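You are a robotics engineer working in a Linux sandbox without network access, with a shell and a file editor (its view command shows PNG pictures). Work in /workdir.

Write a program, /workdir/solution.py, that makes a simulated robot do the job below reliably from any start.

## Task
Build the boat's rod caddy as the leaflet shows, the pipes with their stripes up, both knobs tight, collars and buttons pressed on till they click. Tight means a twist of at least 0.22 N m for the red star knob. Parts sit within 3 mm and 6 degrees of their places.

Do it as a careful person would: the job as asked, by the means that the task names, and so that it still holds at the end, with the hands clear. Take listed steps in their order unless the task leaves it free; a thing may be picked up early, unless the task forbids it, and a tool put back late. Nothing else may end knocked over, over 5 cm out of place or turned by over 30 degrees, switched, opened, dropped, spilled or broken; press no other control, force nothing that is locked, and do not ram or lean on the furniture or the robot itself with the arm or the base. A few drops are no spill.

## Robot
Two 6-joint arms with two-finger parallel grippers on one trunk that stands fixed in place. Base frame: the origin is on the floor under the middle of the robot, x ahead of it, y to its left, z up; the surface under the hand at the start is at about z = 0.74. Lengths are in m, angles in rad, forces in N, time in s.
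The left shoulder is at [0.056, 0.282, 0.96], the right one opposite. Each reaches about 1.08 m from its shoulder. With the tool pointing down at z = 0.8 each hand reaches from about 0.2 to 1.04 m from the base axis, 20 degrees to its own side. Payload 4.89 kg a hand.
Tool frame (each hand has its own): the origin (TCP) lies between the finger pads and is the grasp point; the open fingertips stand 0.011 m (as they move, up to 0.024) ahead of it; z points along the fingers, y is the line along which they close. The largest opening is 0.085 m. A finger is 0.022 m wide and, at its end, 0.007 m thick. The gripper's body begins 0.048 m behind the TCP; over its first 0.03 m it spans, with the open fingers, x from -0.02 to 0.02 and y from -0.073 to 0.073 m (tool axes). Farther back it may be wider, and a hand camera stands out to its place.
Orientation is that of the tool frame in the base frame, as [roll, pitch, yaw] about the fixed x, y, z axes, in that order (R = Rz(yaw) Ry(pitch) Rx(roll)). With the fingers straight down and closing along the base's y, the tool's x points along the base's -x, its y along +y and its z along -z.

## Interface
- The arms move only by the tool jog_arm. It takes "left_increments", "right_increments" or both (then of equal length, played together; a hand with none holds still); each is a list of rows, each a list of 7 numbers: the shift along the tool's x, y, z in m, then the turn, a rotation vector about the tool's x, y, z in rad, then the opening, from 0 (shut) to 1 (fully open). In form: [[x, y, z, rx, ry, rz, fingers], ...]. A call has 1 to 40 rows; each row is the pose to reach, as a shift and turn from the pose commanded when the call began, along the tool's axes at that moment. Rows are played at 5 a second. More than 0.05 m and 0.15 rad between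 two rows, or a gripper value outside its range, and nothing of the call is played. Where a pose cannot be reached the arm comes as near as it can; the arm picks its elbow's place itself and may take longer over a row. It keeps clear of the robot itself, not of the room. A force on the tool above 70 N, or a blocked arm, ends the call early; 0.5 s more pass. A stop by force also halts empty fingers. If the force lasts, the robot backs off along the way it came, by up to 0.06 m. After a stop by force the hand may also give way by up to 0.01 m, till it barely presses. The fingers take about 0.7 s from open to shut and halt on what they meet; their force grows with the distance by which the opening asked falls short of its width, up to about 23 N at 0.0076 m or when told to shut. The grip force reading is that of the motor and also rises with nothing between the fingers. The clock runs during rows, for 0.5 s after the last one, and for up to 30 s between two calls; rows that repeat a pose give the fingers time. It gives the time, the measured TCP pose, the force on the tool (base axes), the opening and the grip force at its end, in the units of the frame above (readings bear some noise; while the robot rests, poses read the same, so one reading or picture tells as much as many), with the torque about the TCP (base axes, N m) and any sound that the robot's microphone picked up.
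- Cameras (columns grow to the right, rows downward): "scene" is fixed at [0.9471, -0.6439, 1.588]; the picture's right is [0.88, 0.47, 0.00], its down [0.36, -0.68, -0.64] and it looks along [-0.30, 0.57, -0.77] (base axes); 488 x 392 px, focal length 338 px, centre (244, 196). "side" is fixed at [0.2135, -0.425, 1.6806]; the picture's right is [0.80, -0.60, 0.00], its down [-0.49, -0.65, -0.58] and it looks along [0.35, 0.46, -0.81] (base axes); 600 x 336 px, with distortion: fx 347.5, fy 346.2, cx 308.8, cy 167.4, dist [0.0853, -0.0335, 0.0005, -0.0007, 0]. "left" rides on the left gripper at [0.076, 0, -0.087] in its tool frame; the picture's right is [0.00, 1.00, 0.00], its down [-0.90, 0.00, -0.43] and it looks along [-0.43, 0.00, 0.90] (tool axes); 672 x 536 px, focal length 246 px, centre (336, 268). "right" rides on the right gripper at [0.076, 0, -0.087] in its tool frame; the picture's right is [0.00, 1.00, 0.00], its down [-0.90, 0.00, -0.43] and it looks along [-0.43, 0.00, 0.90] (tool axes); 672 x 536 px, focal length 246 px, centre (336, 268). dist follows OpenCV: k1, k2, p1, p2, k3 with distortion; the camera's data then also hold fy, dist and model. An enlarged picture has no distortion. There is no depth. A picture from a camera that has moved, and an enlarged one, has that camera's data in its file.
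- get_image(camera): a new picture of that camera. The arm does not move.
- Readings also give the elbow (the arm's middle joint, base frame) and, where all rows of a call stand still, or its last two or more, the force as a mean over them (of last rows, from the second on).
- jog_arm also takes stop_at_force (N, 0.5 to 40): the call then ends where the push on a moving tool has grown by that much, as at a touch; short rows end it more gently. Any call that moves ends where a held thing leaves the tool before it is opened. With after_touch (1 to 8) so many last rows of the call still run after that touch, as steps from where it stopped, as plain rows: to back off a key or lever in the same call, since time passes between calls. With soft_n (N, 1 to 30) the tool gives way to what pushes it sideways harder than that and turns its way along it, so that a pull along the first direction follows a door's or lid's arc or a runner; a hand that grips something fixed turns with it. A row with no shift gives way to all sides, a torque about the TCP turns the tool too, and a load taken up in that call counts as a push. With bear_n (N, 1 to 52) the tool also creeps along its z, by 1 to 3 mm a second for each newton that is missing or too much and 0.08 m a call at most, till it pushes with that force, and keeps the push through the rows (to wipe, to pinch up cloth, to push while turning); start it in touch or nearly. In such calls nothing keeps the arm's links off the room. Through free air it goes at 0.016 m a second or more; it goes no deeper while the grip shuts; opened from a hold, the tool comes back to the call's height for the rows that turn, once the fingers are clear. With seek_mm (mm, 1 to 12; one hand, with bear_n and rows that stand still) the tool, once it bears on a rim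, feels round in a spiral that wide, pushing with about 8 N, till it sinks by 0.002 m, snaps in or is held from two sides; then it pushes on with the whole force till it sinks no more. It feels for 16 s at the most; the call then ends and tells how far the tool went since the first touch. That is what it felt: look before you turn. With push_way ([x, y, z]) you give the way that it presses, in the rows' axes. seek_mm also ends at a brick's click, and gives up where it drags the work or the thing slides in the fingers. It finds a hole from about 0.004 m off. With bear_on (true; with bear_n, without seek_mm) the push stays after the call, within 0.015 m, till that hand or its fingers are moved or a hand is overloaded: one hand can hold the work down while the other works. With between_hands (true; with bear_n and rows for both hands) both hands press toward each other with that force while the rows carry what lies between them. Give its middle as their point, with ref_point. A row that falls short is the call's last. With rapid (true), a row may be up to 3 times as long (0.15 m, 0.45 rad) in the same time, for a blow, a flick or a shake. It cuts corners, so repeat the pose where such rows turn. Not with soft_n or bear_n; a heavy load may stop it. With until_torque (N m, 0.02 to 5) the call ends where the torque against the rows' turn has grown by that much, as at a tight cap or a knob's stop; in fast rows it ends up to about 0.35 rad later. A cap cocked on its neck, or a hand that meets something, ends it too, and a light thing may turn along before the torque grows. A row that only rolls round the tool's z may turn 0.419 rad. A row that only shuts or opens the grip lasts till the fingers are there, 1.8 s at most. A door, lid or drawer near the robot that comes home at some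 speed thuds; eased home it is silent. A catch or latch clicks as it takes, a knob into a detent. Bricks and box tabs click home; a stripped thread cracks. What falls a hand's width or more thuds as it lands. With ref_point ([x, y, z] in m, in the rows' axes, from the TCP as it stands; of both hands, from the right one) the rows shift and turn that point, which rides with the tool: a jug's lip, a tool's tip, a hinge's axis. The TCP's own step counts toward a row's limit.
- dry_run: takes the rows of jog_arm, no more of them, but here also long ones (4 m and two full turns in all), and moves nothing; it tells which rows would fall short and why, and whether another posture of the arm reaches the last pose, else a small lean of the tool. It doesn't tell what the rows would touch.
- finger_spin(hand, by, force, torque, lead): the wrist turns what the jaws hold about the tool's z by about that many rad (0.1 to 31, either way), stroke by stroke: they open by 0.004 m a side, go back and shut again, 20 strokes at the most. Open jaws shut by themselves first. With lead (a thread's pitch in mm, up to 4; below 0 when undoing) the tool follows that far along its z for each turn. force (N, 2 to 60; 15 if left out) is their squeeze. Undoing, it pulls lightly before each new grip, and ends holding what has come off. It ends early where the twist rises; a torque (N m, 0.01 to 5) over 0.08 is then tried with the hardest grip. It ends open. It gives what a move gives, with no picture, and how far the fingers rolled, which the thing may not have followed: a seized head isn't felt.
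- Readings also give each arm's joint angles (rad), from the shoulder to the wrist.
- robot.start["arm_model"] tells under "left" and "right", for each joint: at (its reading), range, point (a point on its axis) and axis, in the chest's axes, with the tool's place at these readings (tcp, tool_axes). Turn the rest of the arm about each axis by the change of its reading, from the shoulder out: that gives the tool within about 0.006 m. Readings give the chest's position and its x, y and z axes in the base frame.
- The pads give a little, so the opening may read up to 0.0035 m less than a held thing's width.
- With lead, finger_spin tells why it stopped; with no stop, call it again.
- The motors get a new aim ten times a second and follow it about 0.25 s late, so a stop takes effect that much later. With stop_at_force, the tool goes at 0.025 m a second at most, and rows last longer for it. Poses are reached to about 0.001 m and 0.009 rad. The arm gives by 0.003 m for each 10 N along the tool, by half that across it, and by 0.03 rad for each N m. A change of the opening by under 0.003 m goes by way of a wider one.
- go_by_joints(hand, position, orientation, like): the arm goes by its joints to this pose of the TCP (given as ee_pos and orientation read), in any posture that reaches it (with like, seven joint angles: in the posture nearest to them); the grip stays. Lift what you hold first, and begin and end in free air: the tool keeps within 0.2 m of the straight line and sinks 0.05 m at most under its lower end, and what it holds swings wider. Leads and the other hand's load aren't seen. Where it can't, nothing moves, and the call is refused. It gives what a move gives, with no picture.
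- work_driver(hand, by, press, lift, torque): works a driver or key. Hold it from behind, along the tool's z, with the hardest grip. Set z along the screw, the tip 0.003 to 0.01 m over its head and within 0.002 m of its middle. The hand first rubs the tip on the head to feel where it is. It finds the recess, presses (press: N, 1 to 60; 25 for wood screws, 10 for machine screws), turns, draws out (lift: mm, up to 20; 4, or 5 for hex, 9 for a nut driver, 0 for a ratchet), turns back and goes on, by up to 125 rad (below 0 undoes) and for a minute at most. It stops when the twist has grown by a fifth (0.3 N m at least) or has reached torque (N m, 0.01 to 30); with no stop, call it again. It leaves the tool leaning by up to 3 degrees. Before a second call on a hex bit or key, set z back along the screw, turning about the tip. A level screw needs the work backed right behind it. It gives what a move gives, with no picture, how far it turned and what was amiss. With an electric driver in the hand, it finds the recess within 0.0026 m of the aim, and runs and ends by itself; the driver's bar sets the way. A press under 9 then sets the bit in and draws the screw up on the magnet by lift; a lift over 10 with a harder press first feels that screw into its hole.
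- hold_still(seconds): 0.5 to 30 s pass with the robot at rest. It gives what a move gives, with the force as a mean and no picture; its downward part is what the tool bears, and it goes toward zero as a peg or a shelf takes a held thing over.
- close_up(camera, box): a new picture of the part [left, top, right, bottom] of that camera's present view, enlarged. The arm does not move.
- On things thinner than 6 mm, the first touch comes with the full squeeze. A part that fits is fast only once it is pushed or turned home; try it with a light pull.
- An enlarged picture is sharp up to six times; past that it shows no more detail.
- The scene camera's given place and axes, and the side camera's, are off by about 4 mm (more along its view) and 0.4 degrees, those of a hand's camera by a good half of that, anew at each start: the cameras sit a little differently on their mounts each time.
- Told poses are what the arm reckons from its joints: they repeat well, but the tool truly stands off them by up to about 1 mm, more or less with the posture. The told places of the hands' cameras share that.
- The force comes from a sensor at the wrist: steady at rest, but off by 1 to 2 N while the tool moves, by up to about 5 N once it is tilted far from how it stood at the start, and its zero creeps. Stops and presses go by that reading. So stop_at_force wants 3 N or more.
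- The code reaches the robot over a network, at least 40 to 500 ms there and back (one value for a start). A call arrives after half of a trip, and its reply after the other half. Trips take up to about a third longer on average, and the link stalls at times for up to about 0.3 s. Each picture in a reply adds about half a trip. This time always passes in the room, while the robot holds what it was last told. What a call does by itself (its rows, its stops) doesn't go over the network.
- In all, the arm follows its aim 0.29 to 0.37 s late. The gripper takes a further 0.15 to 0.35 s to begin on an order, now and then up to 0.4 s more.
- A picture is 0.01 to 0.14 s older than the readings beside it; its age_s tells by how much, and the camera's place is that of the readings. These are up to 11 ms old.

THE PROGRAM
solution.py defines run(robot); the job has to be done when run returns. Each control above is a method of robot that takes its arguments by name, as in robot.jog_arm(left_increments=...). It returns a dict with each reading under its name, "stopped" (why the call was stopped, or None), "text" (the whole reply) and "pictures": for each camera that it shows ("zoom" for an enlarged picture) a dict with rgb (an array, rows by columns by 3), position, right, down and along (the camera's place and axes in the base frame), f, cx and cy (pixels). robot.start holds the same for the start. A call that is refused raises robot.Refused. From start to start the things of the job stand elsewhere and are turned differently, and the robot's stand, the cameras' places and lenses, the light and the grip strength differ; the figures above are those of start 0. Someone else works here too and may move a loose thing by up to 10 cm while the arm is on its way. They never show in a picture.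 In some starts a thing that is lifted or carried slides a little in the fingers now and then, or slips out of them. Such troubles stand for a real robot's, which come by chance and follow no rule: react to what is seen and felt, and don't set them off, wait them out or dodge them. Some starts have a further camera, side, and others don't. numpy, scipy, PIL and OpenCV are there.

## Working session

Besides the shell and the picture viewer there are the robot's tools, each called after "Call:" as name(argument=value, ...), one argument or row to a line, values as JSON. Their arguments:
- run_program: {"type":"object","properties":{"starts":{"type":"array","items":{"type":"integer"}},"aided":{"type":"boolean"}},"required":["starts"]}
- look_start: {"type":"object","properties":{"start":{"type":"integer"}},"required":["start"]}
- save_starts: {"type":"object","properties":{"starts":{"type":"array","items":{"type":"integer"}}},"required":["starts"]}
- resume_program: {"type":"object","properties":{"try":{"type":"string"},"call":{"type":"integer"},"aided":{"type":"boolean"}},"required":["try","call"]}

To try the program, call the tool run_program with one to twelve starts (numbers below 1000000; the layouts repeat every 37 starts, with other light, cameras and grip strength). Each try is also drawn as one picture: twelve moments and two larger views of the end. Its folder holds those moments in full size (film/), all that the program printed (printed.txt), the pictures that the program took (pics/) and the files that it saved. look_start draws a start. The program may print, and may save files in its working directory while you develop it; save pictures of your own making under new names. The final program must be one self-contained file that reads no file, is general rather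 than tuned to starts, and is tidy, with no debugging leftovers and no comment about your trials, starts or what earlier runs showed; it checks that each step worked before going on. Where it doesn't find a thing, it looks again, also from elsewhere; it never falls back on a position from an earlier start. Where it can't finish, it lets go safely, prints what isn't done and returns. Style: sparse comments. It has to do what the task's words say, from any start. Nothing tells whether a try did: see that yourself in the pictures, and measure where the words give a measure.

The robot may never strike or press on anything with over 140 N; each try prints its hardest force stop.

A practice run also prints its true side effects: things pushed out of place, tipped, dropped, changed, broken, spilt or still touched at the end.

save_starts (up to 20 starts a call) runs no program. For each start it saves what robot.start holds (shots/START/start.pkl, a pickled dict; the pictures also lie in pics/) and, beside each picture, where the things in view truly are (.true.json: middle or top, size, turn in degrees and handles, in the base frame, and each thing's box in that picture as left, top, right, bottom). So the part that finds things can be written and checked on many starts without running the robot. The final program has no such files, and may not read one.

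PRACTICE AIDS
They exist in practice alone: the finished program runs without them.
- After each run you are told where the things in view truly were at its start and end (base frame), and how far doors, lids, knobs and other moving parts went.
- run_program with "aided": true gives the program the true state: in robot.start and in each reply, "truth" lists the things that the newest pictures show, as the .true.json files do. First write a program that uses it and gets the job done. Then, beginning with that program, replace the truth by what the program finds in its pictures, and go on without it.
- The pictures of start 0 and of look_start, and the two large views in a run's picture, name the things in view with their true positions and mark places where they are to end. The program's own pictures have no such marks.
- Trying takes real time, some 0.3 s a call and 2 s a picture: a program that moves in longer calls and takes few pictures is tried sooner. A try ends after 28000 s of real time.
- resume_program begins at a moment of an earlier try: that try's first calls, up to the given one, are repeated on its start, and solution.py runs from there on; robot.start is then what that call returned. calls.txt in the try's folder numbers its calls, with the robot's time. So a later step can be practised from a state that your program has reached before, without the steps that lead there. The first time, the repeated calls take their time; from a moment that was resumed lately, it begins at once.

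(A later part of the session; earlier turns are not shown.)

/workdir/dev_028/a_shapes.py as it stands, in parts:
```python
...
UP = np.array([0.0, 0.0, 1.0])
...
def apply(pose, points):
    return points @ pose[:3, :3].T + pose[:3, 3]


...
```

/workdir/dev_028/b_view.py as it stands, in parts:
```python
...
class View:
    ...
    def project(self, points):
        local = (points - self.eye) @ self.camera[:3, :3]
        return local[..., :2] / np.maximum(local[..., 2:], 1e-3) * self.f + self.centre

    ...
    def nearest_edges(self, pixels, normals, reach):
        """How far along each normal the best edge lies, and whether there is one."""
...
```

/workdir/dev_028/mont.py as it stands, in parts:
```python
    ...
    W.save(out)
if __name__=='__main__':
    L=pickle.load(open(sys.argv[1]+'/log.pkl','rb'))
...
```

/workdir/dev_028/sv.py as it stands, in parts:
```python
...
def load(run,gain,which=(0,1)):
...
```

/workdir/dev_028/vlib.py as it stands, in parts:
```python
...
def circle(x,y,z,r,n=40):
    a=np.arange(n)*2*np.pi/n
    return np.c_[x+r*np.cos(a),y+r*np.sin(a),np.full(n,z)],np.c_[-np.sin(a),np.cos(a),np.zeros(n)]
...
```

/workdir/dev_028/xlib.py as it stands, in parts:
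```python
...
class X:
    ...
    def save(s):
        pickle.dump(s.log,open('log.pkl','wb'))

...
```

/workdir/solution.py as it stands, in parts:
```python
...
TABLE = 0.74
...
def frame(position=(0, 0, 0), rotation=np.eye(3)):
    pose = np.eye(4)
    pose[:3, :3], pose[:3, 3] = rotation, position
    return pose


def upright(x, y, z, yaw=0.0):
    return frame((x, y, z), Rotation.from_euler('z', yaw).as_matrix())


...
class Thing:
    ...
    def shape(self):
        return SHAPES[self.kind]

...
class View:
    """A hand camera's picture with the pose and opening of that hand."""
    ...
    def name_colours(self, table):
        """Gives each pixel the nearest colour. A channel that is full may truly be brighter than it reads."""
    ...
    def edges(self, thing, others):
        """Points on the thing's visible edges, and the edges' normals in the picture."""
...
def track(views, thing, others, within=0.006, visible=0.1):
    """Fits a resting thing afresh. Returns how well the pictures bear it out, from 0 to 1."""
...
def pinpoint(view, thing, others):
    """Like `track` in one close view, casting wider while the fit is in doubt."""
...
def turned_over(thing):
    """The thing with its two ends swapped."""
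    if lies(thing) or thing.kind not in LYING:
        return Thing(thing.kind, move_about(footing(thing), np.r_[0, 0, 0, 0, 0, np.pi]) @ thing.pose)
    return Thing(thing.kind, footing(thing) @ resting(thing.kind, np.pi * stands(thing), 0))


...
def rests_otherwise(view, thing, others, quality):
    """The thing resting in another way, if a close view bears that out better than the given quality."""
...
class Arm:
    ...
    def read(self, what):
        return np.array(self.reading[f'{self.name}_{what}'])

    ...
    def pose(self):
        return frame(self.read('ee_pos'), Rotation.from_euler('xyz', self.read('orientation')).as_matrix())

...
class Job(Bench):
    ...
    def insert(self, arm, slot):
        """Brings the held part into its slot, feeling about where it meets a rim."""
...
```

```bash
cd /workdir && cat runs/029_start29/pics/$(ls runs/029_start29/pics | grep json | sed -n 8p); echo; python3 - <<'E'
import glob,json,numpy as np
calls={int(l.split()[0]):float(l.split()[1]) for l in open('runs/029_start29/calls.txt')}
cu=[int(l.split()[0]) for l in open('runs/029_start29/calls.txt') if 'close_up' in l]
fs=sorted(glob.glob('runs/029_start29/pics/*.json'))[4:]
print(len(fs),len(cu))
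for f,c in list(zip(fs,cu))[:62]:
    j=json.load(open(f)); print(f.split('/')[-1][:-5],c,calls[c],np.round(j['position'],3),round(j['f']) if 'f' in j else '')
E
```

```text
{"position": [0.6544, 0.2037, 1.1059], "right": [-0.4823, 0.876, -0.0031], "down": [0.7893, 0.4362, 0.4321], "along": [0.3798, 0.2059, -0.9019], "f": 328.4, "cx": 336.0, "cy": 357.3, "age_s": 0.114}
162 162
004_zoom 3 6.3 [0.615 0.38  1.249] 328
006_zoom 5 9.2 [0.615 0.139 1.247] 328
009_zoom 7 13.0 [0.614 0.62  1.25 ] 328
012_zoom 9 21.4 [0.654 0.204 1.106] 328
014_zoom 11 25.3 [0.661 0.289 1.106] 328
017_zoom 13 29.2 [0.743 0.312 1.106] 328
021_zoom 16 37.4 [ 0.616 -0.378  1.25 ] 328
024_zoom 18 40.0 [ 0.616 -0.16   1.25 ] 328
026_zoom 20 42.7 [0.616 0.042 1.25 ] 328
029_zoom 22 45.8 [0.649 0.075 1.109] 328
031_zoom 24 49.5 [ 0.658 -0.01   1.109] 328
034_zoom 26 53.2 [ 0.741 -0.033  1.108] 328
037_zoom 28 88.2 [0.634 0.04  1.25 ] 328
039_zoom 30 91.1 [ 0.635 -0.159  1.251] 328
042_zoom 32 94.1 [ 0.635 -0.379  1.251] 328
046_zoom 35 106.5 [0.522 0.162 1.04 ] 246
049_zoom 37 113.7 [0.522 0.162 0.9  ] 394
059_zoom 45 127.4 [0.6   0.077 0.995] 246
061_zoom 47 131.9 [0.636 0.139 1.249] 328
064_zoom 49 135.0 [0.635 0.38  1.248] 328
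066_zoom 51 138.0 [0.635 0.619 1.25 ] 328
070_zoom 54 152.2 [0.56  0.137 1.043] 246
073_zoom 56 159.3 [0.559 0.137 0.903] 394
081_zoom 63 172.0 [0.609 0.04  0.904] 394
088_zoom 69 179.8 [0.609 0.038 0.894] 394
108_zoom 87 206.8 [0.608 0.038 0.893] 394
174_zoom 146 301.2 [0.562 0.137 0.88 ] 394
180_zoom 152 310.0 [0.561 0.136 0.976] 246
183_zoom 154 316.3 [0.636 0.041 1.25 ] 328
185_zoom 156 319.2 [ 0.636 -0.159  1.25 ] 328
187_zoom 158 322.0 [ 0.636 -0.379  1.25 ] 328
189_zoom 160 330.8 [0.561 0.136 1.042] 246
192_zoom 162 337.8 [0.561 0.136 0.902] 394
199_zoom 169 350.8 [0.61  0.117 0.903] 394
208_zoom 177 365.9 [0.609 0.117 0.904] 394
212_zoom 180 379.0 [0.519 0.193 1.042] 246
214_zoom 182 386.1 [0.519 0.194 0.901] 394
221_zoom 189 398.8 [0.6   0.229 0.901] 394
229_zoom 196 409.7 [0.599 0.228 0.915] 394
233_zoom 199 421.9 [0.565 0.066 1.046] 246
235_zoom 201 429.0 [0.566 0.066 0.905] 394
237_zoom 203 437.9 [0.571 0.146 1.068] 246
240_zoom 205 445.1 [0.571 0.146 0.931] 394
247_zoom 212 461.3 [0.509 0.148 0.855] 394
255_zoom 219 480.8 [0.539 0.146 1.04 ] 246
257_zoom 221 487.9 [0.539 0.147 0.9  ] 394
265_zoom 228 499.8 [0.599 0.077 0.902] 394
272_zoom 235 511.3 [0.599 0.077 0.917] 394
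274_zoom 237 518.5 [ 0.634 -0.155  1.03 ] 246
277_zoom 239 525.3 [ 0.634 -0.154  0.9  ] 394
284_zoom 246 546.5 [0.642 0.22  0.888] 394
292_zoom 253 558.2 [0.642 0.222 0.903] 394
294_zoom 255 565.9 [ 0.575 -0.095  1.051] 246
296_zoom 257 572.6 [ 0.575 -0.095  0.921] 394
304_zoom 264 590.6 [0.658 0.114 0.91 ] 394
311_zoom 271 601.7 [0.66  0.116 0.926] 394
314_zoom 274 613.0 [ 0.582 -0.313  1.033] 246
317_zoom 276 619.7 [ 0.582 -0.313  0.902] 394
319_zoom 278 630.2 [ 0.639 -0.34   1.063] 246
321_zoom 280 636.8 [ 0.639 -0.34   0.933] 394
323_zoom 282 646.0 [ 0.582 -0.311  1.032] 246
326_zoom 284 652.7 [ 0.582 -0.311  0.902] 394
```

```bash
cd /workdir && python3 - <<'E'
from PIL import Image,ImageDraw
names='049 059 073 081 088 108 174 192 199'.split()
W,H=440,330
S=Image.new('RGB',(W*3,H*3))
for i,n in enumerate(names):
    im=Image.open(f'runs/029_start29/pics/{n}_zoom.png').convert('RGB')
    if n!='059':
        w,h=im.size; im=im.crop((w*0.25,h*0.2,w*0.75,h*0.2+w*0.375))
    im=im.resize((W,H),Image.LANCZOS); ImageDraw.Draw(im).text((4,4),n,fill='yellow')
    S.paste(im,(i%3*W,i//3*H))
S.save('/tmp/s29.png')
E
```

```text
(no output)
```

View /tmp/s29.png

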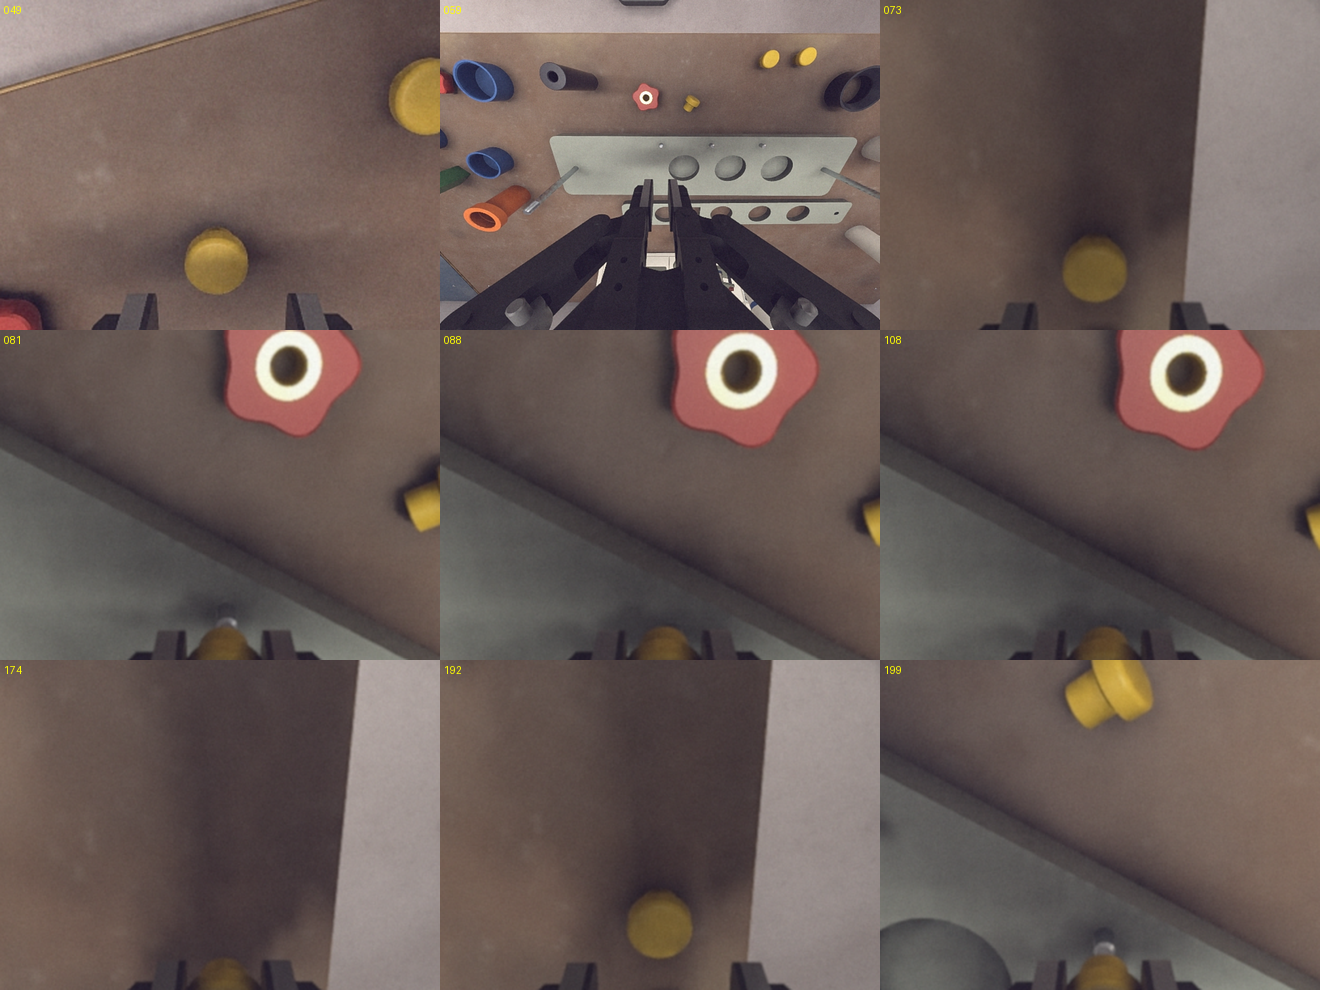

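```bash
cd /workdir && python3 - <<'E'
from PIL import Image,ImageDraw
names='081 088 108 174 199 221 265 208'.split()
W,H=330,330
S=Image.new('RGB',(W*4,H*2))
for i,n in enumerate(names):
    im=Image.open(f'runs/029_start29/pics/{n}_zoom.png').convert('RGB')
    w,h=im.size; im=im.crop((w*0.5-55,h*0.66-55,w*0.5+55,h*0.66+55)).point(lambda v:min(255,int(255*(v/255)**0.6)))
    im=im.resize((W,H),Image.LANCZOS); ImageDraw.Draw(im).text((4,4),n,fill='yellow')
    S.paste(im,(i%4*W,i//4*H))
S.save('/tmp/s29b.png')
E
grep -n "^FEELING" -A3 solution.py; sed -n 54,152p runs/029_start29/calls.txt | awk '{printf "%s:%s%s ",$1,$2,($4=="close_up"?"*":"")}'
```

```text
1121:FEELING = [np.zeros(2)] + [r * np.array([np.cos(a), np.sin(a)]) for r, n in ((0.001, 8), (0.002, 10))
1122-                           for a in np.arange(n) * 6 * np.pi / n]
1123-THREAD_LEAD = 1.25 * MM
1124-TIGHT, TIGHT_ENOUGH = 0.32, 0.26
54:152.2* 55:159.1 56:159.3* 57:160.9 58:163.6 59:165.2 60:166.7 61:170.3 62:171.8 63:172.0* 64:173.5 65:174.6 66:175.8 67:178.4 68:179.6 69:179.8* 70:181.3 71:182.5 72:183.6 73:186.5 74:187.6 75:188.8 76:189.9 77:192.9 78:194.1 79:195.2 80:196.4 81:199.3 82:200.4 83:201.6 84:202.7 85:205.6 86:206.7 87:206.8* 88:208.4 89:209.6 90:210.7 91:213.5 92:214.6 93:215.8 94:216.9 95:219.8 96:220.9 97:222.1 98:223.2 99:225.9 100:227.1 101:228.2 102:229.4 103:232.2 104:233.3 105:234.5 106:237.2 107:238.3 108:239.5 109:240.6 110:243.3 111:244.5 112:245.7 113:246.8 114:249.7 115:250.8 116:252.0 117:253.1 118:256.0 119:257.1 120:258.3 121:259.4 122:262.0 123:263.2 124:264.3 125:265.5 126:268.5 127:269.6 128:270.8 129:271.9 130:274.6 131:275.8 132:276.9 133:278.1 134:280.7 135:281.9 136:283.0 137:284.2 138:286.9 139:288.1 140:289.2 141:290.4 142:293.4 143:295.8 144:298.7 145:301.1 146:301.2*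 147:302.8 148:305.4 149:306.9 150:308.5 151:309.9 152:310.0* 
```

View /tmp/s29b.png

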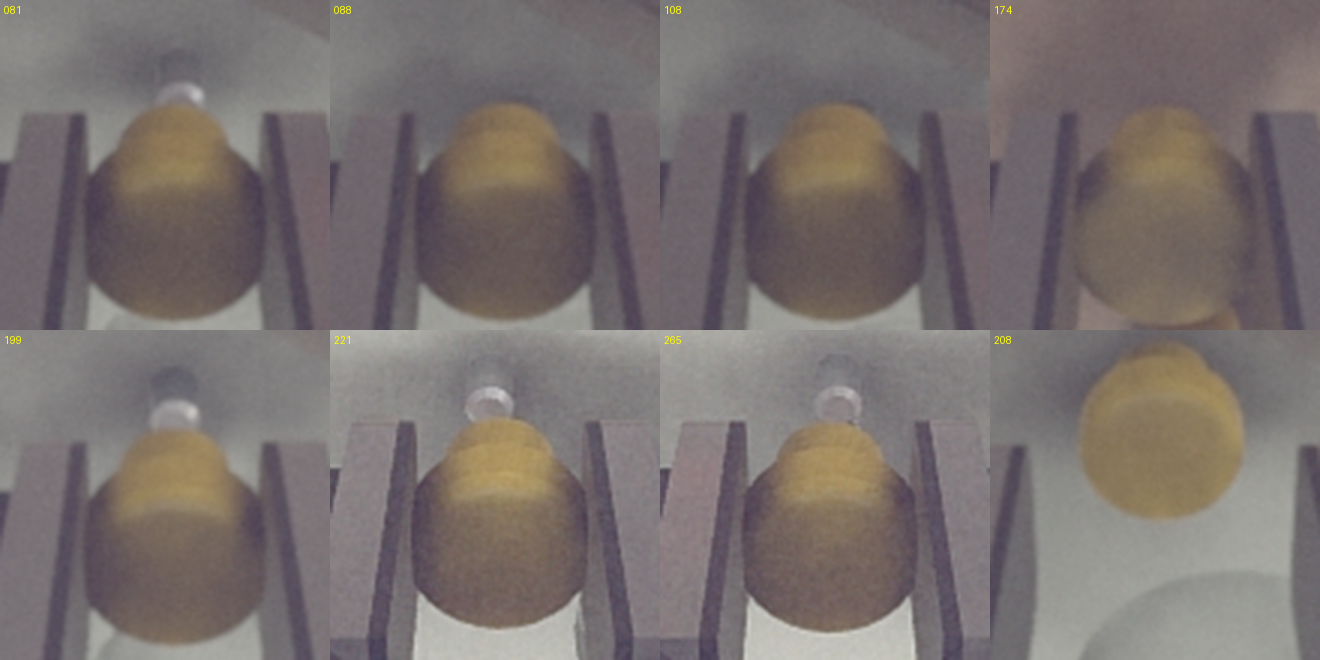

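```bash
cd /workdir && python3 - <<'E'
import glob,json,numpy as np
from PIL import Image,ImageDraw
W,H=448,250
S=Image.new('RGB',(W*3,H*4))
for i,s in enumerate(range(20,30)):
    d=f'runs/029_start{s}'
    L=[l.split() for l in open(d+'/calls.txt')]
    cu=[(int(l[0]),float(l[1])) for l in L if l[3]=='close_up']
    fs=sorted(glob.glob(d+'/pics/*zoom.json'))
    seq=''
    for f,(c,t) in zip(fs,cu):
        j=json.load(open(f)); k=round(j['f'])
        seq+={246:' W',328:'F',394:'n'}.get(k,'m')
        if k==246: seq+=f.split('/')[-1][:3]
    print(s,seq)
    im=Image.open(fs[-1][:-4]+'png').convert('RGB'); w,h=im.size
    im=im.crop((0,h*0.08,w,h*0.08+w*H/W)).resize((W,H),Image.LANCZOS); ImageDraw.Draw(im).text((4,4),str(s),fill='yellow')
    S.paste(im,(i%3*W,i//3*H))
S.save('/tmp/ends.png')
E
```

```text
20 FFFFFFFFFFFF W038nnn W062nnn W086nnn W107nnn W128nnn W147nnn W167nnn W186nn W203nnn W223 W225 W233 W240 W242nnn W312nnn W376nnnn W398nnnnnnnnnnnn W463nnn W480nnn W498nnnFF
21 FFFFFFFFFFFF W038nnn W063nnn W086nnn W108nnn W130nnn W152nnn W172nnn W192nnn W211 W213 W221 W228 W230nnn W302nnn W369nnn W387nnnnnnnnnnnn W451nnn W468nnn W484nnnFF
22 FFFFFFFFFFFF W037nnn W059nnn W085nnn W108nnn W128nnn W149n W155FFF W164nnn W183nnn W202nnn W220 W223 W230 W235 W238nnn W308nnn W376nnn W394nnnnnnnnnnnn W458nnn W477nnn W494nnnFF
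23 FFFFFFFFFFFF W038nnn W064nnn W088nnn W112nnn W133nnn W153nnn W172nnn W193nnn W213 W215 W222 W230 W232nnn W303nn W321nnn W388nnn W405nnnnnnnnnnnn W472nnn W490nnn W508nnnFF
24 FFFFFFFFFFFF W037nnn W063nnn W085nnn W106nnn W127nnn W149nnn W169nnn W190nnn W208 W211 W218 W226 W228nnn W298nnn W364nnn W382nnnnnnnnnnnn W449nnn W466nnn W485nnnFF
25 FFFFFFFFFFFF W038nnn W065n W071FFF W081nnn W105nnn W129nnn W148nnn W168nnn W189nnn W207nnn W226 W228 W237FFF W246 W248 W255 W263 W266nnn W334nnn W403nnn W418nnnnnnnnnnnn W485nnn W504nnn W524nnnFF
26 FFFFFFFFFFFF W038nnn W062nnn W085nnn W106n W112FFF W121n W127FFF W136nnn W158nnn W178nnn W198nnn W218nnn W238 W240 W247 W255 W257nnn W329nnn W398nnn W416nnnnnnnnnnnn W483nnn W501nnn W516nnnFF
27 FFFFFFFFFFFF W037nnn W058nnn W083nnn W106nnn W128nnn W149nnn W169nnn W189nnn W207 W210 W217 W225 W227nnn W298nnn W369nnnn W403nnnnnnnnnnnn W470nnn W488nnn W505nnnFF
28 FFFFFFFFFFFF W037nnn W064nnn W087nnn W109n W115FFF W124n W130FFF W139nnn W159nnn W180n W192FFF W201nnn W219nnn W239nnn W257 W259 W267 W274 W277n W288FFF W296nnn W363n W374FFF W383nnn W448nnn W466n W476FFF W485nnnnnnnnnnnn W547nnn W566nnn W583nnnFF
29 FFFFFFFFFFFFFFF W046n W059FFF W070nnnnn W180FFF W189nnn W212nnn W233n W237nn W255nnn W274nnn W294nnn W314n W319n W323n W328n W332n W337n W341n W345n W350nnn W369nnn W387nnn W405 W407 W414FFF W423 W425 W432 W439 W441nnn W504nnn W571nnn W589n W599FFF W607nn W624nn W639nnnnnnn W682FFFn W698FFFn W715FFFnnnnnnnn W794nnn W812nnn W829nnnFF
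```

View /tmp/ends.png

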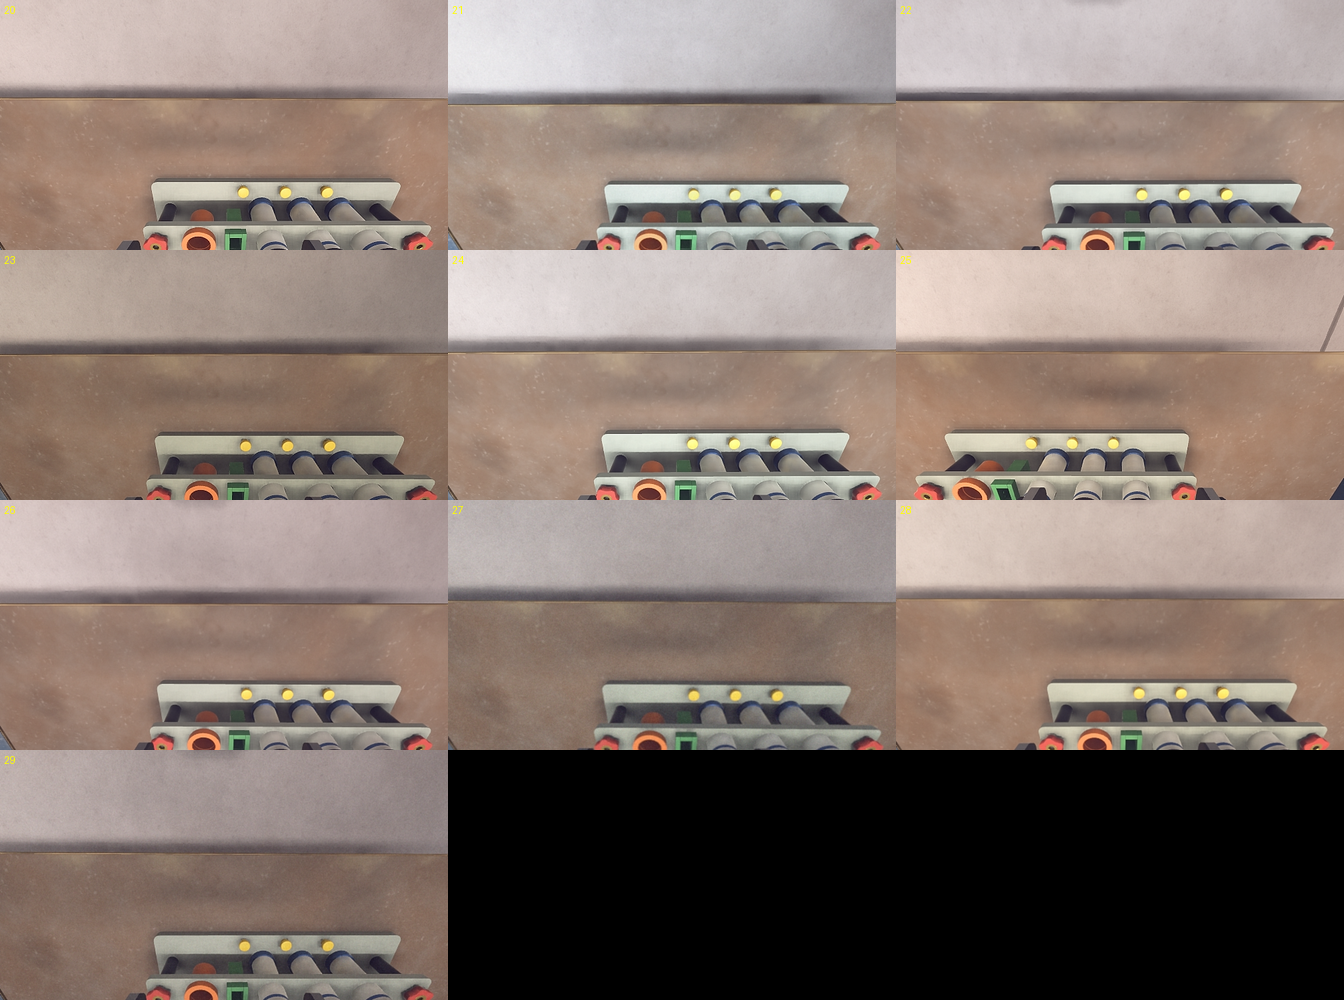

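```bash
cd /workdir && cat > dev/mish.py <<'E'
import glob,json,sys,numpy as np
from PIL import Image,ImageDraw
ev=[]
for d in sorted(glob.glob(f'/workdir/runs/{sys.argv[1]}_start*'),key=lambda d:int(d.split('start')[1])):
    L=[l.split() for l in open(d+'/calls.txt')]
    cu=[(int(l[0]),float(l[1])) for l in L if l[3]=='close_up']
    fs=sorted(glob.glob(d+'/pics/*zoom.json'),key=lambda f:int(f.split('/')[-1].split('_')[0]))
    js=[json.load(open(f)) for f in fs]
    for i in range(1,len(fs)-3):
        if round(js[i]['f'])==246 and round(js[i+1]['f'])==328:
            a,b=cu[i-1][0],cu[i][0]
            ev.append((d.split('start')[1],fs[i][:-4]+'png',cu[i]))
            print(ev[-1][0],fs[i].split('/')[-1][:3],'from',np.round(js[i-1]['position'],2),'to',np.round(js[i]['position'],2),'calls',a,[round(float(L[k][1])-float(L[k-1][1]),1) for k in range(a,b)][:12])
W,H=336,200
S=Image.new('RGB',(W*4,H*((len(ev)+3)//4)))
for i,(s,f,c) in enumerate(ev):
    im=Image.open(f).convert('RGB').crop((84,60,588,360)).resize((W,H),Image.LANCZOS); ImageDraw.Draw(im).text((4,4),s+' '+f.split('/')[-1][:3],fill='cyan')
    S.paste(im,(i%4*W,i//4*H))
S.save('/tmp/mish.png')
E
python3 dev/mish.py 029
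```

```text
22 155 from [ 0.78 -0.21  0.91] to [ 0.78 -0.21  0.99] calls 123 [1.6, 1.5, 0.1]
25 071 from [ 0.63 -0.15  0.9 ] to [ 0.63 -0.15  0.98] calls 51 [1.7, 1.7, 0.2]
25 237 from [0.81 0.07 0.89] to [0.81 0.07 1.02] calls 191 [1.8, 3.0, 2.4, 1.7, 4.3, 1.7, 1.4, 0.3]
26 112 from [ 0.6  -0.22  0.9 ] to [ 0.6  -0.22  0.98] calls 87 [1.7, 1.4, 0.2]
26 127 from [ 0.6  -0.22  0.9 ] to [ 0.6  -0.22  0.98] calls 100 [1.6, 1.4, 0.2]
28 115 from [ 0.56 -0.12  0.92] to [ 0.56 -0.12  1.  ] calls 87 [1.9, 1.8, 0.4]
28 130 from [ 0.56 -0.12  0.92] to [ 0.56 -0.12  1.  ] calls 100 [1.9, 1.8, 0.4]
28 192 from [ 0.75 -0.38  0.91] to [ 0.71 -0.18  1.11] calls 149 [2.0, 1.4, 3.3, 2.7, 1.9, 6.0, 1.9, 1.7, 0.4]
28 288 from [ 0.57 -0.39  0.9 ] to [ 0.6  -0.3   0.98] calls 238 [2.6, 3.3, 2.7, 1.8, 3.3, 1.9, 1.6, 0.4]
28 374 from [ 0.85 -0.06  0.88] to [0.64 0.17 1.07] calls 319 [2.8, 3.1, 2.5, 1.9, 6.1, 1.6, 1.8, 0.5]
28 476 from [ 0.86 -0.21  0.95] to [ 0.78 -0.21  1.02] calls 417 [2.0, 3.4, 2.6, 1.8, 3.6, 1.8, 1.6, 0.4]
29 059 from [0.52 0.16 0.9 ] to [0.6  0.08 0.99] calls 37 [1.5, 2.8, 1.7, 1.5, 3.1, 1.6, 1.3, 0.2]
29 180 from [0.56 0.14 0.88] to [0.56 0.14 0.98] calls 146 [1.6, 2.6, 1.5, 1.6, 1.4, 0.1]
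29 414 from [0.73 0.23 0.87] to [0.73 0.23 0.92] calls 360 [1.6, 2.7, 2.1, 1.6, 1.7, 1.4, 0.1]
29 599 from [ 0.7  -0.22  0.95] to [ 0.7  -0.19  1.06] calls 537 [1.5, 3.0, 2.1, 1.5, 2.8, 1.8, 1.4, 0.1]
29 682 from [0.67 0.4  1.07] to [0.67 0.4  1.22] calls 617 [1.8, 4.3, 2.2, 1.5, 2.9, 1.6, 1.3, 0.2]
29 698 from [0.67 0.4  1.07] to [0.67 0.4  1.23] calls 633 [1.6, 4.4, 1.5, 1.6, 2.9, 1.6, 1.3, 0.2]
29 715 from [0.59 0.48 1.01] to [0.59 0.48 1.17] calls 649 [1.7, 4.4, 2.1, 1.5, 2.9, 1.6, 1.3, 0.2]
```

View /tmp/mish.png

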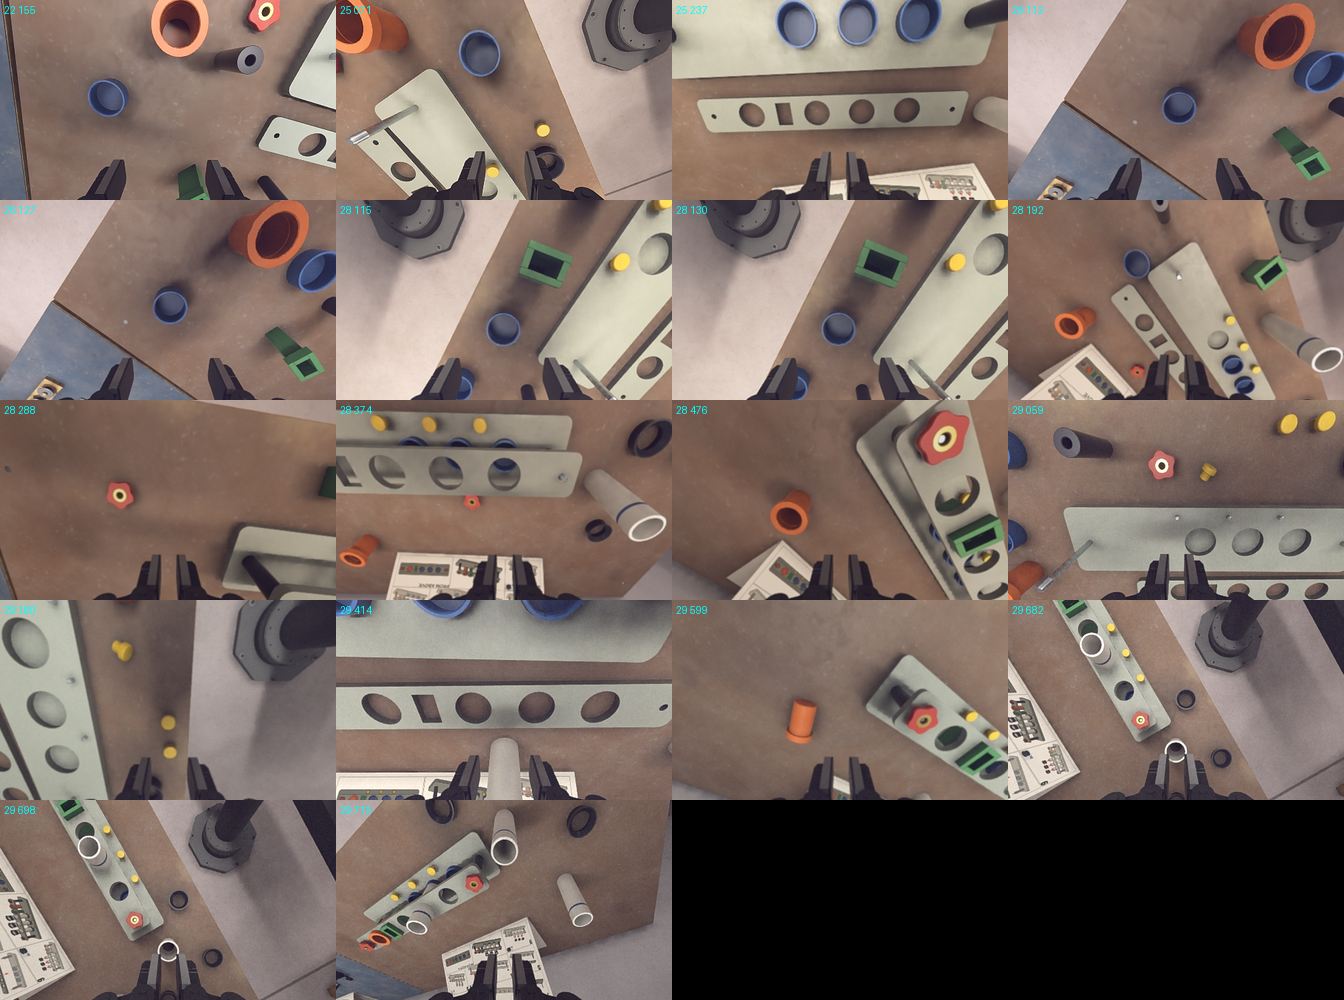

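```bash
cd /workdir && grep -n "def rests_otherwise" -B1 -A32 solution.py; grep -n "def pinpoint" -A22 solution.py; grep -n "def changed" -A28 solution.py; python3 - <<'E'
import json,glob,numpy as np
from PIL import Image,ImageDraw
fs=[f for f in sorted(glob.glob('runs/029_start29/pics/*zoom.png')) if 314<=int(f.split('/')[-1][:3])<=356]
near=[f for f in fs if round(json.load(open(f[:-3]+'json'))['f'])==394]
W,H=330,300
S=Image.new('RGB',(W*4,H))
for i,f in enumerate([near[0],near[1],near[2],near[-1]]):
    im=Image.open(f).convert('RGB'); w,h=im.size
    im=im.crop((w*0.5-165,h*0.55-150,w*0.5+165,h*0.55+150)); ImageDraw.Draw(im).text((4,4),f.split('/')[-1][:3],fill='yellow')
    S.paste(im,(i*W,0))
S.save('/tmp/ff.png')
for f in near: print(f[-12:],np.round(json.load(open(f[:-3]+'json'))['position'],3))
E
```

```text
638-
639:def rests_otherwise(view, thing, others, quality):
640-    """The thing resting in another way, if a close view bears that out better than the given quality."""
641-    others, kind = [other for other in others if other is not thing], thing.kind
642-
643-    def support(guess, quality):
644-        return (quality - 0.5) * len(view.edges(guess, others)[0])
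645-
646-    own, guesses = support(thing, quality), [turned_over(thing)]
647-    if thing.shape.height < 0.04 and quality < BEYOND_DOUBT:
648-        rests = standing(kind, 0) + lying(kind, 0)[::2]
649-        guesses = [Thing(kind, footing(thing) @ rest) for rest in rests]
650-        guesses += [turned_over(guess) for guess in guesses]
651-        guesses = [guess for guess in guesses if guess.pose[:3, 2] @ thing.pose[:3, 2] < 0.97]
652-    supports = [support(guess, track([view], guess, others)) for guess in guesses]
653-    return guesses[np.argmax(supports)] if max(supports) > max(own + 7, 0) else None
654-
655-
656-def changed(view, things, loose, table):
657-    """Whether a loose thing has left its place in the view, or one that is not known stands near the hand."""
658-    for thing in loose:
659-        share = colour_share([view], thing, things, 0.35 if thing.kind == 'pipe' else 0.1)
660-        if share is not None and share < 0.2:
661-            return True
662-    near = (np.linalg.norm(AREA - view.tool[:2, 3], axis=2) < 0.17) & (table > 0.015)
663-    points = np.c_[AREA[near], np.full(near.sum(), TABLE)]
664-    colours = np.zeros(near.shape, np.uint8)
665-    colours[near] = view.colours_at(points) * view.sees(points, things, 4 * MM)
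666-    return any(cv2.erode(np.isin(colours, numbered(names.split())).astype(np.uint8), np.ones((size, size))).any()
667-               for names, size in (('pale black glare', 4), ('blue green yellow lemon orange red', 2)))
668-
669-
670-def calibrate(arms_views, boards):
671-    """Fits how the cameras sit on the hands, together with the boards' places. Returns the mounts."""
547:def pinpoint(view, thing, others):
548-    """Like `track` in one close view, casting wider while the fit is in doubt."""
549-    best = -1, thing.pose
550-    for within in (0.006, 0.013, 0.006):
551-        quality = track([view], thing, others, within)
552-        if quality > best[0]:
553-            best = quality, thing.pose
554-        if quality > 0.7:
555-            break
556-    quality, thing.pose = best
557-    return quality
558-
559-
560-def overlaps(thing, others):
561-    inner = apply(thing.pose, thing.shape.skin)
562-    for other in others:
563-        local = apply(np.linalg.inv(other.pose), inner)
564-        inside = [(local @ planes[:, :3].T + planes[:, 3]).max(1) < 0 for planes in other.shape.planes]
565-        if np.any(inside, 0).mean() > 0.05:
566-            return True
567-    return False
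568-
569-
656:def changed(view, things, loose, table):
657-    """Whether a loose thing has left its place in the view, or one that is not known stands near the hand."""
658-    for thing in loose:
659-        share = colour_share([view], thing, things, 0.35 if thing.kind == 'pipe' else 0.1)
660-        if share is not None and share < 0.2:
661-            return True
662-    near = (np.linalg.norm(AREA - view.tool[:2, 3], axis=2) < 0.17) & (table > 0.015)
663-    points = np.c_[AREA[near], np.full(near.sum(), TABLE)]
664-    colours = np.zeros(near.shape, np.uint8)
665-    colours[near] = view.colours_at(points) * view.sees(points, things, 4 * MM)
666-    return any(cv2.erode(np.isin(colours, numbered(names.split())).astype(np.uint8), np.ones((size, size))).any()
667-               for names, size in (('pale black glare', 4), ('blue green yellow lemon orange red', 2)))
668-
669-
670-def calibrate(arms_views, boards):
671-    """Fits how the cameras sit on the hands, together with the boards' places. Returns the mounts."""
672-    starts = [board.pose for board in boards]
673-    count = 6 * len(arms_views)
674-    spread = np.r_[np.tile([0.002] * 3 + [0.004] * 3, len(arms_views)), np.tile([0.01, 0.01, 0.05], len(boards))]
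675-
676-    def arrange(x):
677-        for views, mount in zip(arms_views, (x * spread)[:count].reshape(-1, 6)):
678-            for view in views:
679-                view.remount(mount)
680-        for board, start, (a, b, turn) in zip(boards, starts, (x * spread)[count:].reshape(-1, 3)):
681-            board.pose = nudged(start, np.r_[a, b, 0, 0, 0, turn])
682-
683-    x = np.zeros(len(spread))
684-    for reach in (6, 4, 3, 2, 1.5):
317_zoom.png [ 0.582 -0.313  0.902]
321_zoom.png [ 0.639 -0.34   0.933]
326_zoom.png [ 0.582 -0.311  0.902]
330_zoom.png [ 0.639 -0.341  0.932]
334_zoom.png [ 0.582 -0.311  0.903]
339_zoom.png [ 0.64  -0.341  0.933]
343_zoom.png [ 0.583 -0.312  0.902]
348_zoom.png [ 0.639 -0.34   0.933]
352_zoom.png [ 0.582 -0.312  0.902]
```

View /tmp/ff.png

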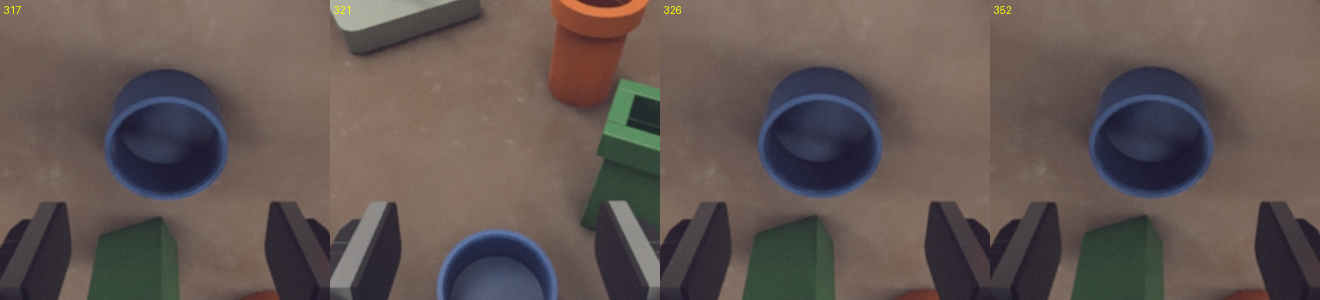

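```bash
cd /workdir && grep -n "^def track" -A16 solution.py; grep -n "^def turned_over" -A10 solution.py; grep -n "^BORNE_OUT\|^BEYOND\|BEYOND_DOUBT =" solution.py; grep -n "^def standing" -A8 solution.py; grep -n "^def stands" -A8 solution.py; grep -n "    def look(" -A16 solution.py; cat dev/sub.py
```

```text
534:def track(views, thing, others, within=0.006, visible=0.1):
535-    """Fits a resting thing afresh. Returns how well the pictures bear it out, from 0 to 1."""
536-    far, turn = (within, within / 6), {'knob': (0.63, 0.09), 'sheath': (0.2, 0.05)}.get(thing.kind)
537-    if lies(thing) or thing.shape.radius > 0.1:
538-        swing = within / max(thing.shape.radius, thing.shape.height / 2)
539-        turn = swing, swing / 4
540-    search(views, [thing], others, footing(thing), grid(far, far, yaw=turn))
541-    pivot = shifted(footing(thing), UP * np.ptp(thing.points()[:, 2]) / 2)
542-    tilt = 0.1 if lies(thing) and thing.kind in LYING else 0
543-    edges = refine(views, [thing], others, pivot, (0.003, 0.003, 0, 0, tilt, 0.05 if turn else 0))
544-    return edges * min(1, 0.2 + (colour_share(views, thing, others, visible) or 0))
545-
546-
547-def pinpoint(view, thing, others):
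548-    """Like `track` in one close view, casting wider while the fit is in doubt."""
549-    best = -1, thing.pose
550-    for within in (0.006, 0.013, 0.006):
570:def turned_over(thing):
571-    """The thing with its two ends swapped."""
572-    if lies(thing) or thing.kind not in LYING:
573-        return Thing(thing.kind, move_about(footing(thing), np.r_[0, 0, 0, 0, 0, np.pi]) @ thing.pose)
574-    return Thing(thing.kind, footing(thing) @ resting(thing.kind, np.pi * stands(thing), 0))
575-
576-
577-def evidence(views, thing, others, within=0.006):
578-    """Like `track` in the views that show most of the thing, making up for what a distant view loses of fine rims."""
579-    others = [other for other in others if other is not thing]
580-    best = sorted(views, key=lambda view: -len(view.edges(thing, others)[0]))[:6]
422:BORNE_OUT, LIKELY, CLEAR, BEYOND_DOUBT = 0.35, 0.52, 0.6, 0.85
438:def standing(kind, level=TABLE):
439-    widest, lean = (0.6, -1.03) if kind == 'leaflet' else (np.pi / 2, 0)
440-    step = {'base': 0.04, 'yoke': 0.04, 'leaflet': 0.04, 'sheath': 0.26}.get(kind, np.pi)
441-    return [upright(0, 0, 0, yaw) @ resting(kind, lean, level) for yaw in np.arange(-widest, widest, step)]
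442-
443-
444-def lying(kind, level=TABLE):
445-    return [upright(0, 0, 0, yaw) @ resting(kind, LYING[kind], level, roll)
446-            for yaw in np.arange(0, np.pi, 0.175) for roll in ((0, np.pi / 2) if kind == 'sheath' else (0,))]
460:def stands(thing):
461-    return thing.pose[2, 2] > 0.7
462-
463-
464-def lies(thing):
465-    return abs(thing.pose[2, 2]) <= 0.7
466-
467-
468-class Census:
813:    def look(self, box):
814-        picture = self.hear(self.robot.close_up(camera=self.name, box=list(box)))['pictures']['zoom']
815-        view = View(picture, self.pose, self.opening, self.mount)
816-        if self.table_colour is not None:
817-            view.name_colours(self.table_colour)
818-        return view
819-
820-    def play(self, poses, **options):
821-        """Runs through the poses, five a second. Returns whether the tool got to the last."""
822-        for first in range(0, len(poses), 40):
823-            rows, turn = [], np.zeros(3)
824-            for pose in poses[first:first + 40]:
825-                step = step_between(self.aim, pose)
826-                if np.linalg.norm(step[3:] - turn) > np.pi:
827-                    step[3:] *= 1 - 2 * np.pi / np.linalg.norm(step[3:])
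828-                turn = step[3:]
829-                rows.append([*step.tolist(), float(self.asked / WIDEST)])
def sub(f,a,b,n=1):
    f='/workdir/dev/'+f; s=open(f).read(); assert a in s,(f,a); open(f,'w').write(s.replace(a,b,n))

def cut(f,x,y,new):
    s=open('/workdir/dev/'+f).read(); i=s.index(x); j=s.index(y,i); open('/workdir/dev/'+f,'w').write(s[:i]+new+s[j:])
a,b,c,d,e,f='a_shapes.py','b_view.py','c_find.py','d_arm.py','e_plan.py','f_job.py'
```

```bash
cd /workdir && cat > dev/ff.py <<'E'
import sys,json,glob,numpy as np
sys.path.insert(0,'/workdir')
from PIL import Image
import solution as S
from solution import *
def load(f,opening):
    j=json.load(open(f[:-3]+'json')); j['rgb']=np.array(Image.open(f).convert('RGB'))
    for k in ('position','right','down','along'): j[k]=np.array(j[k])
    cam=frame(j['position'],Rotation.from_matrix(np.array([j['right'],j['down'],j['along']]).T).as_matrix())
    m=frame((0.076,0,-0.087),Rotation.from_matrix(np.array([[0,1,0],[-0.902,0,-0.431],[-0.431,0,0.902]]).T).as_matrix())
    return View(j,cam@np.linalg.inv(m),opening)
if __name__=='__main__':
  for n in '317 326 334 343 352 321 330'.split():
    v=load(f'/workdir/runs/029_start29/pics/{n}_zoom.png',0.075)
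    for dx,dy in ((0,0),(0.004,0.003),(-0.005,0.002)):
        t=Thing('cup',upright(0.669+dx,-0.292+dy,TABLE))
        q=pinpoint(v,t,[t]); ne=len(v.edges(t,[])[0])
        u=turned_over(t); qu=track([v],u,[]); nu=len(v.edges(u,[])[0])
        r=rests_otherwise(v,t,[t],q)
        print(n,np.round(t.pose[:3,3],4),round(q,2),ne,'| over',np.round(u.pose[:3,3],4),round(qu,2),nu,'->',None if r is None else np.round(r.pose[:3,2],2))
E
python3 dev/ff.py
```

```text
Traceback (most recent call last):
  File "/workdir/dev/ff.py", line 17, in <module>
    q=pinpoint(v,t,[t]); ne=len(v.edges(t,[])[0])
  File "/workdir/solution.py", line 551, in pinpoint
    quality = track([view], thing, others, within)
  File "/workdir/solution.py", line 544, in track
    return edges * min(1, 0.2 + (colour_share(views, thing, others, visible) or 0))
                                 ~~~~~~~~~~~~^^^^^^^^^^^^^^^^^^^^^^^^^^^^^^^
  File "/workdir/solution.py", line 412, in colour_share
    colours = np.concatenate([view.colours_at(points[view.sees(points, others)]) for view in views])
                              ~~~~~~~~~~~~~~~^^^^^^^^^^^^^^^^^^^^^^^^^^^^^^^^^^^
  File "/workdir/solution.py", line 279, in colours_at
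    return self.colours[row, column]
           ^^^^^^^^^^^^
AttributeError: 'View' object has no attribute 'colours'. Did you mean: 'colours_at'?
```

```bash
cd /workdir && grep -n "table_colour" solution.py; python3 - <<'E'
s=open('/workdir/dev/ff.py').read()
s=s.replace("    return View(j,cam@np.linalg.inv(m),opening)","""    v=View(j,cam@np.linalg.inv(m),opening)
    far=np.array(Image.open(sorted(glob.glob(f.rsplit('/',1)[0]+'/*zoom.png'))[-1]).convert('RGB'))
    v.name_colours(np.median(far[int(far.shape[0]*.42):int(far.shape[0]*.55)].reshape(-1,3),0))
    return v""")
open('/workdir/dev/ff.py','w').write(s)
E
python3 dev/ff.py
```

```text
791:        self.held = self.lost = self.in_hand = self.width = self.gape = self.origin = self.table_colour = None
816:        if self.table_colour is not None:
817:            view.name_colours(self.table_colour)
1175:        if arm.table_colour is None:
1177:            arm.table_colour = np.median(np.vstack(
1180:                view.name_colours(arm.table_colour)
317 [ 0.669  -0.2889  0.74  ] 0.65 130 | over [ 0.6691 -0.2889  0.768 ] 0.68 68 -> None
317 [ 0.669  -0.2889  0.74  ] 0.65 130 | over [ 0.6691 -0.2889  0.768 ] 0.68 68 -> None
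317 [ 0.669  -0.2889  0.74  ] 0.65 130 | over [ 0.6691 -0.2889  0.768 ] 0.68 68 -> None
326 [ 0.6692 -0.2902  0.74  ] 0.68 130 | over [ 0.6695 -0.2896  0.768 ] 0.64 67 -> None
326 [ 0.6692 -0.2902  0.74  ] 0.68 130 | over [ 0.6695 -0.2896  0.768 ] 0.64 67 -> None
326 [ 0.6692 -0.2902  0.74  ] 0.68 130 | over [ 0.6695 -0.2896  0.768 ] 0.64 67 -> None
334 [ 0.6692 -0.2902  0.74  ] 0.62 130 | over [ 0.6695 -0.2894  0.768 ] 0.6 67 -> None
334 [ 0.6692 -0.2902  0.74  ] 0.62 130 | over [ 0.6695 -0.2894  0.768 ] 0.6 67 -> None
334 [ 0.6692 -0.2902  0.74  ] 0.62 130 | over [ 0.6695 -0.2894  0.768 ] 0.6 67 -> None
343 [ 0.6691 -0.29    0.74  ] 0.63 130 | over [ 0.6695 -0.2897  0.768 ] 0.67 67 -> None
343 [ 0.6691 -0.29    0.74  ] 0.63 130 | over [ 0.6695 -0.2897  0.768 ] 0.67 67 -> None
343 [ 0.6691 -0.29    0.74  ] 0.63 130 | over [ 0.6695 -0.2897  0.768 ] 0.67 67 -> None
352 [ 0.6694 -0.2903  0.74  ] 0.67 130 | over [ 0.6697 -0.2898  0.768 ] 0.69 67 -> None
352 [ 0.6694 -0.2903  0.74  ] 0.67 130 | over [ 0.6697 -0.2898  0.768 ] 0.69 67 -> None
352 [ 0.6694 -0.2903  0.74  ] 0.67 130 | over [ 0.6697 -0.2898  0.768 ] 0.69 67 -> None
321 [ 0.6675 -0.2941  0.74  ] 0.6 124 | over [ 0.6714 -0.2906  0.768 ] 0.35 62 -> None
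321 [ 0.6675 -0.2941  0.74  ] 0.6 124 | over [ 0.6714 -0.2906  0.768 ] 0.35 62 -> None
321 [ 0.6675 -0.2941  0.74  ] 0.6 124 | over [ 0.6714 -0.2906  0.768 ] 0.35 62 -> None
330 [ 0.6674 -0.2942  0.74  ] 0.56 124 | over [ 0.6713 -0.2907  0.768 ] 0.32 62 -> None
330 [ 0.6674 -0.2942  0.74  ] 0.56 124 | over [ 0.6713 -0.2907  0.768 ] 0.32 62 -> None
330 [ 0.6674 -0.2942  0.74  ] 0.56 124 | over [ 0.6713 -0.2907  0.768 ] 0.32 62 -> None
```

```bash
cd /workdir && cat > /tmp/ov.py <<'E'
import sys; sys.path.insert(0,'/workdir/dev')
from ff import *
out=[]
for n in '326 321'.split():
    v=load(f'/workdir/runs/029_start29/pics/{n}_zoom.png',0.075)
    t=Thing('cup',upright(0.669,-0.292,TABLE)); q=pinpoint(v,t,[t])
    p,nr=v.edges(t,[]); px=v.project(p); off,found=v.nearest_edges(px,nr,1.5)
    c=v.project(apply(t.pose,UP*0.02)).astype(int); k=4
    im=cv2.resize(np.array(Image.open(f'/workdir/runs/029_start29/pics/{n}_zoom.png').convert('RGB'))[c[1]-80:c[1]+80,c[0]-80:c[0]+80],None,fx=k,fy=k,interpolation=cv2.INTER_CUBIC)
    for a,o,f in zip(px,off,found):
        cv2.circle(im,tuple(((a-c+80+.5)*k).astype(int)),2,(0,255,0) if f and abs(o)<1.2 else (255,255,0) if f else (255,0,0),-1)
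    out.append(im)
    for dz in (-0.003,-0.002,-0.001,0,0.001,0.002,0.003):
        u=Thing('cup',upright(*t.pose[:2,3],TABLE+dz)); print(n,dz,round(track([v],u,[]),2),end=' | ')
    print()
Image.fromarray(np.hstack(out)).save('/tmp/ov.png')
E
python3 /tmp/ov.py
```

```text
326 -0.003 0.63 | 326 -0.002 0.71 | 326 -0.001 0.65 | 326 0 0.67 | 326 0.001 0.55 | 326 0.002 0.66 | 326 0.003 0.88 | 
321 -0.003 0.44 | 321 -0.002 0.48 | 321 -0.001 0.51 | 321 0 0.59 | 321 0.001 0.85 | 321 0.002 0.94 | 321 0.003 0.94 | 
```

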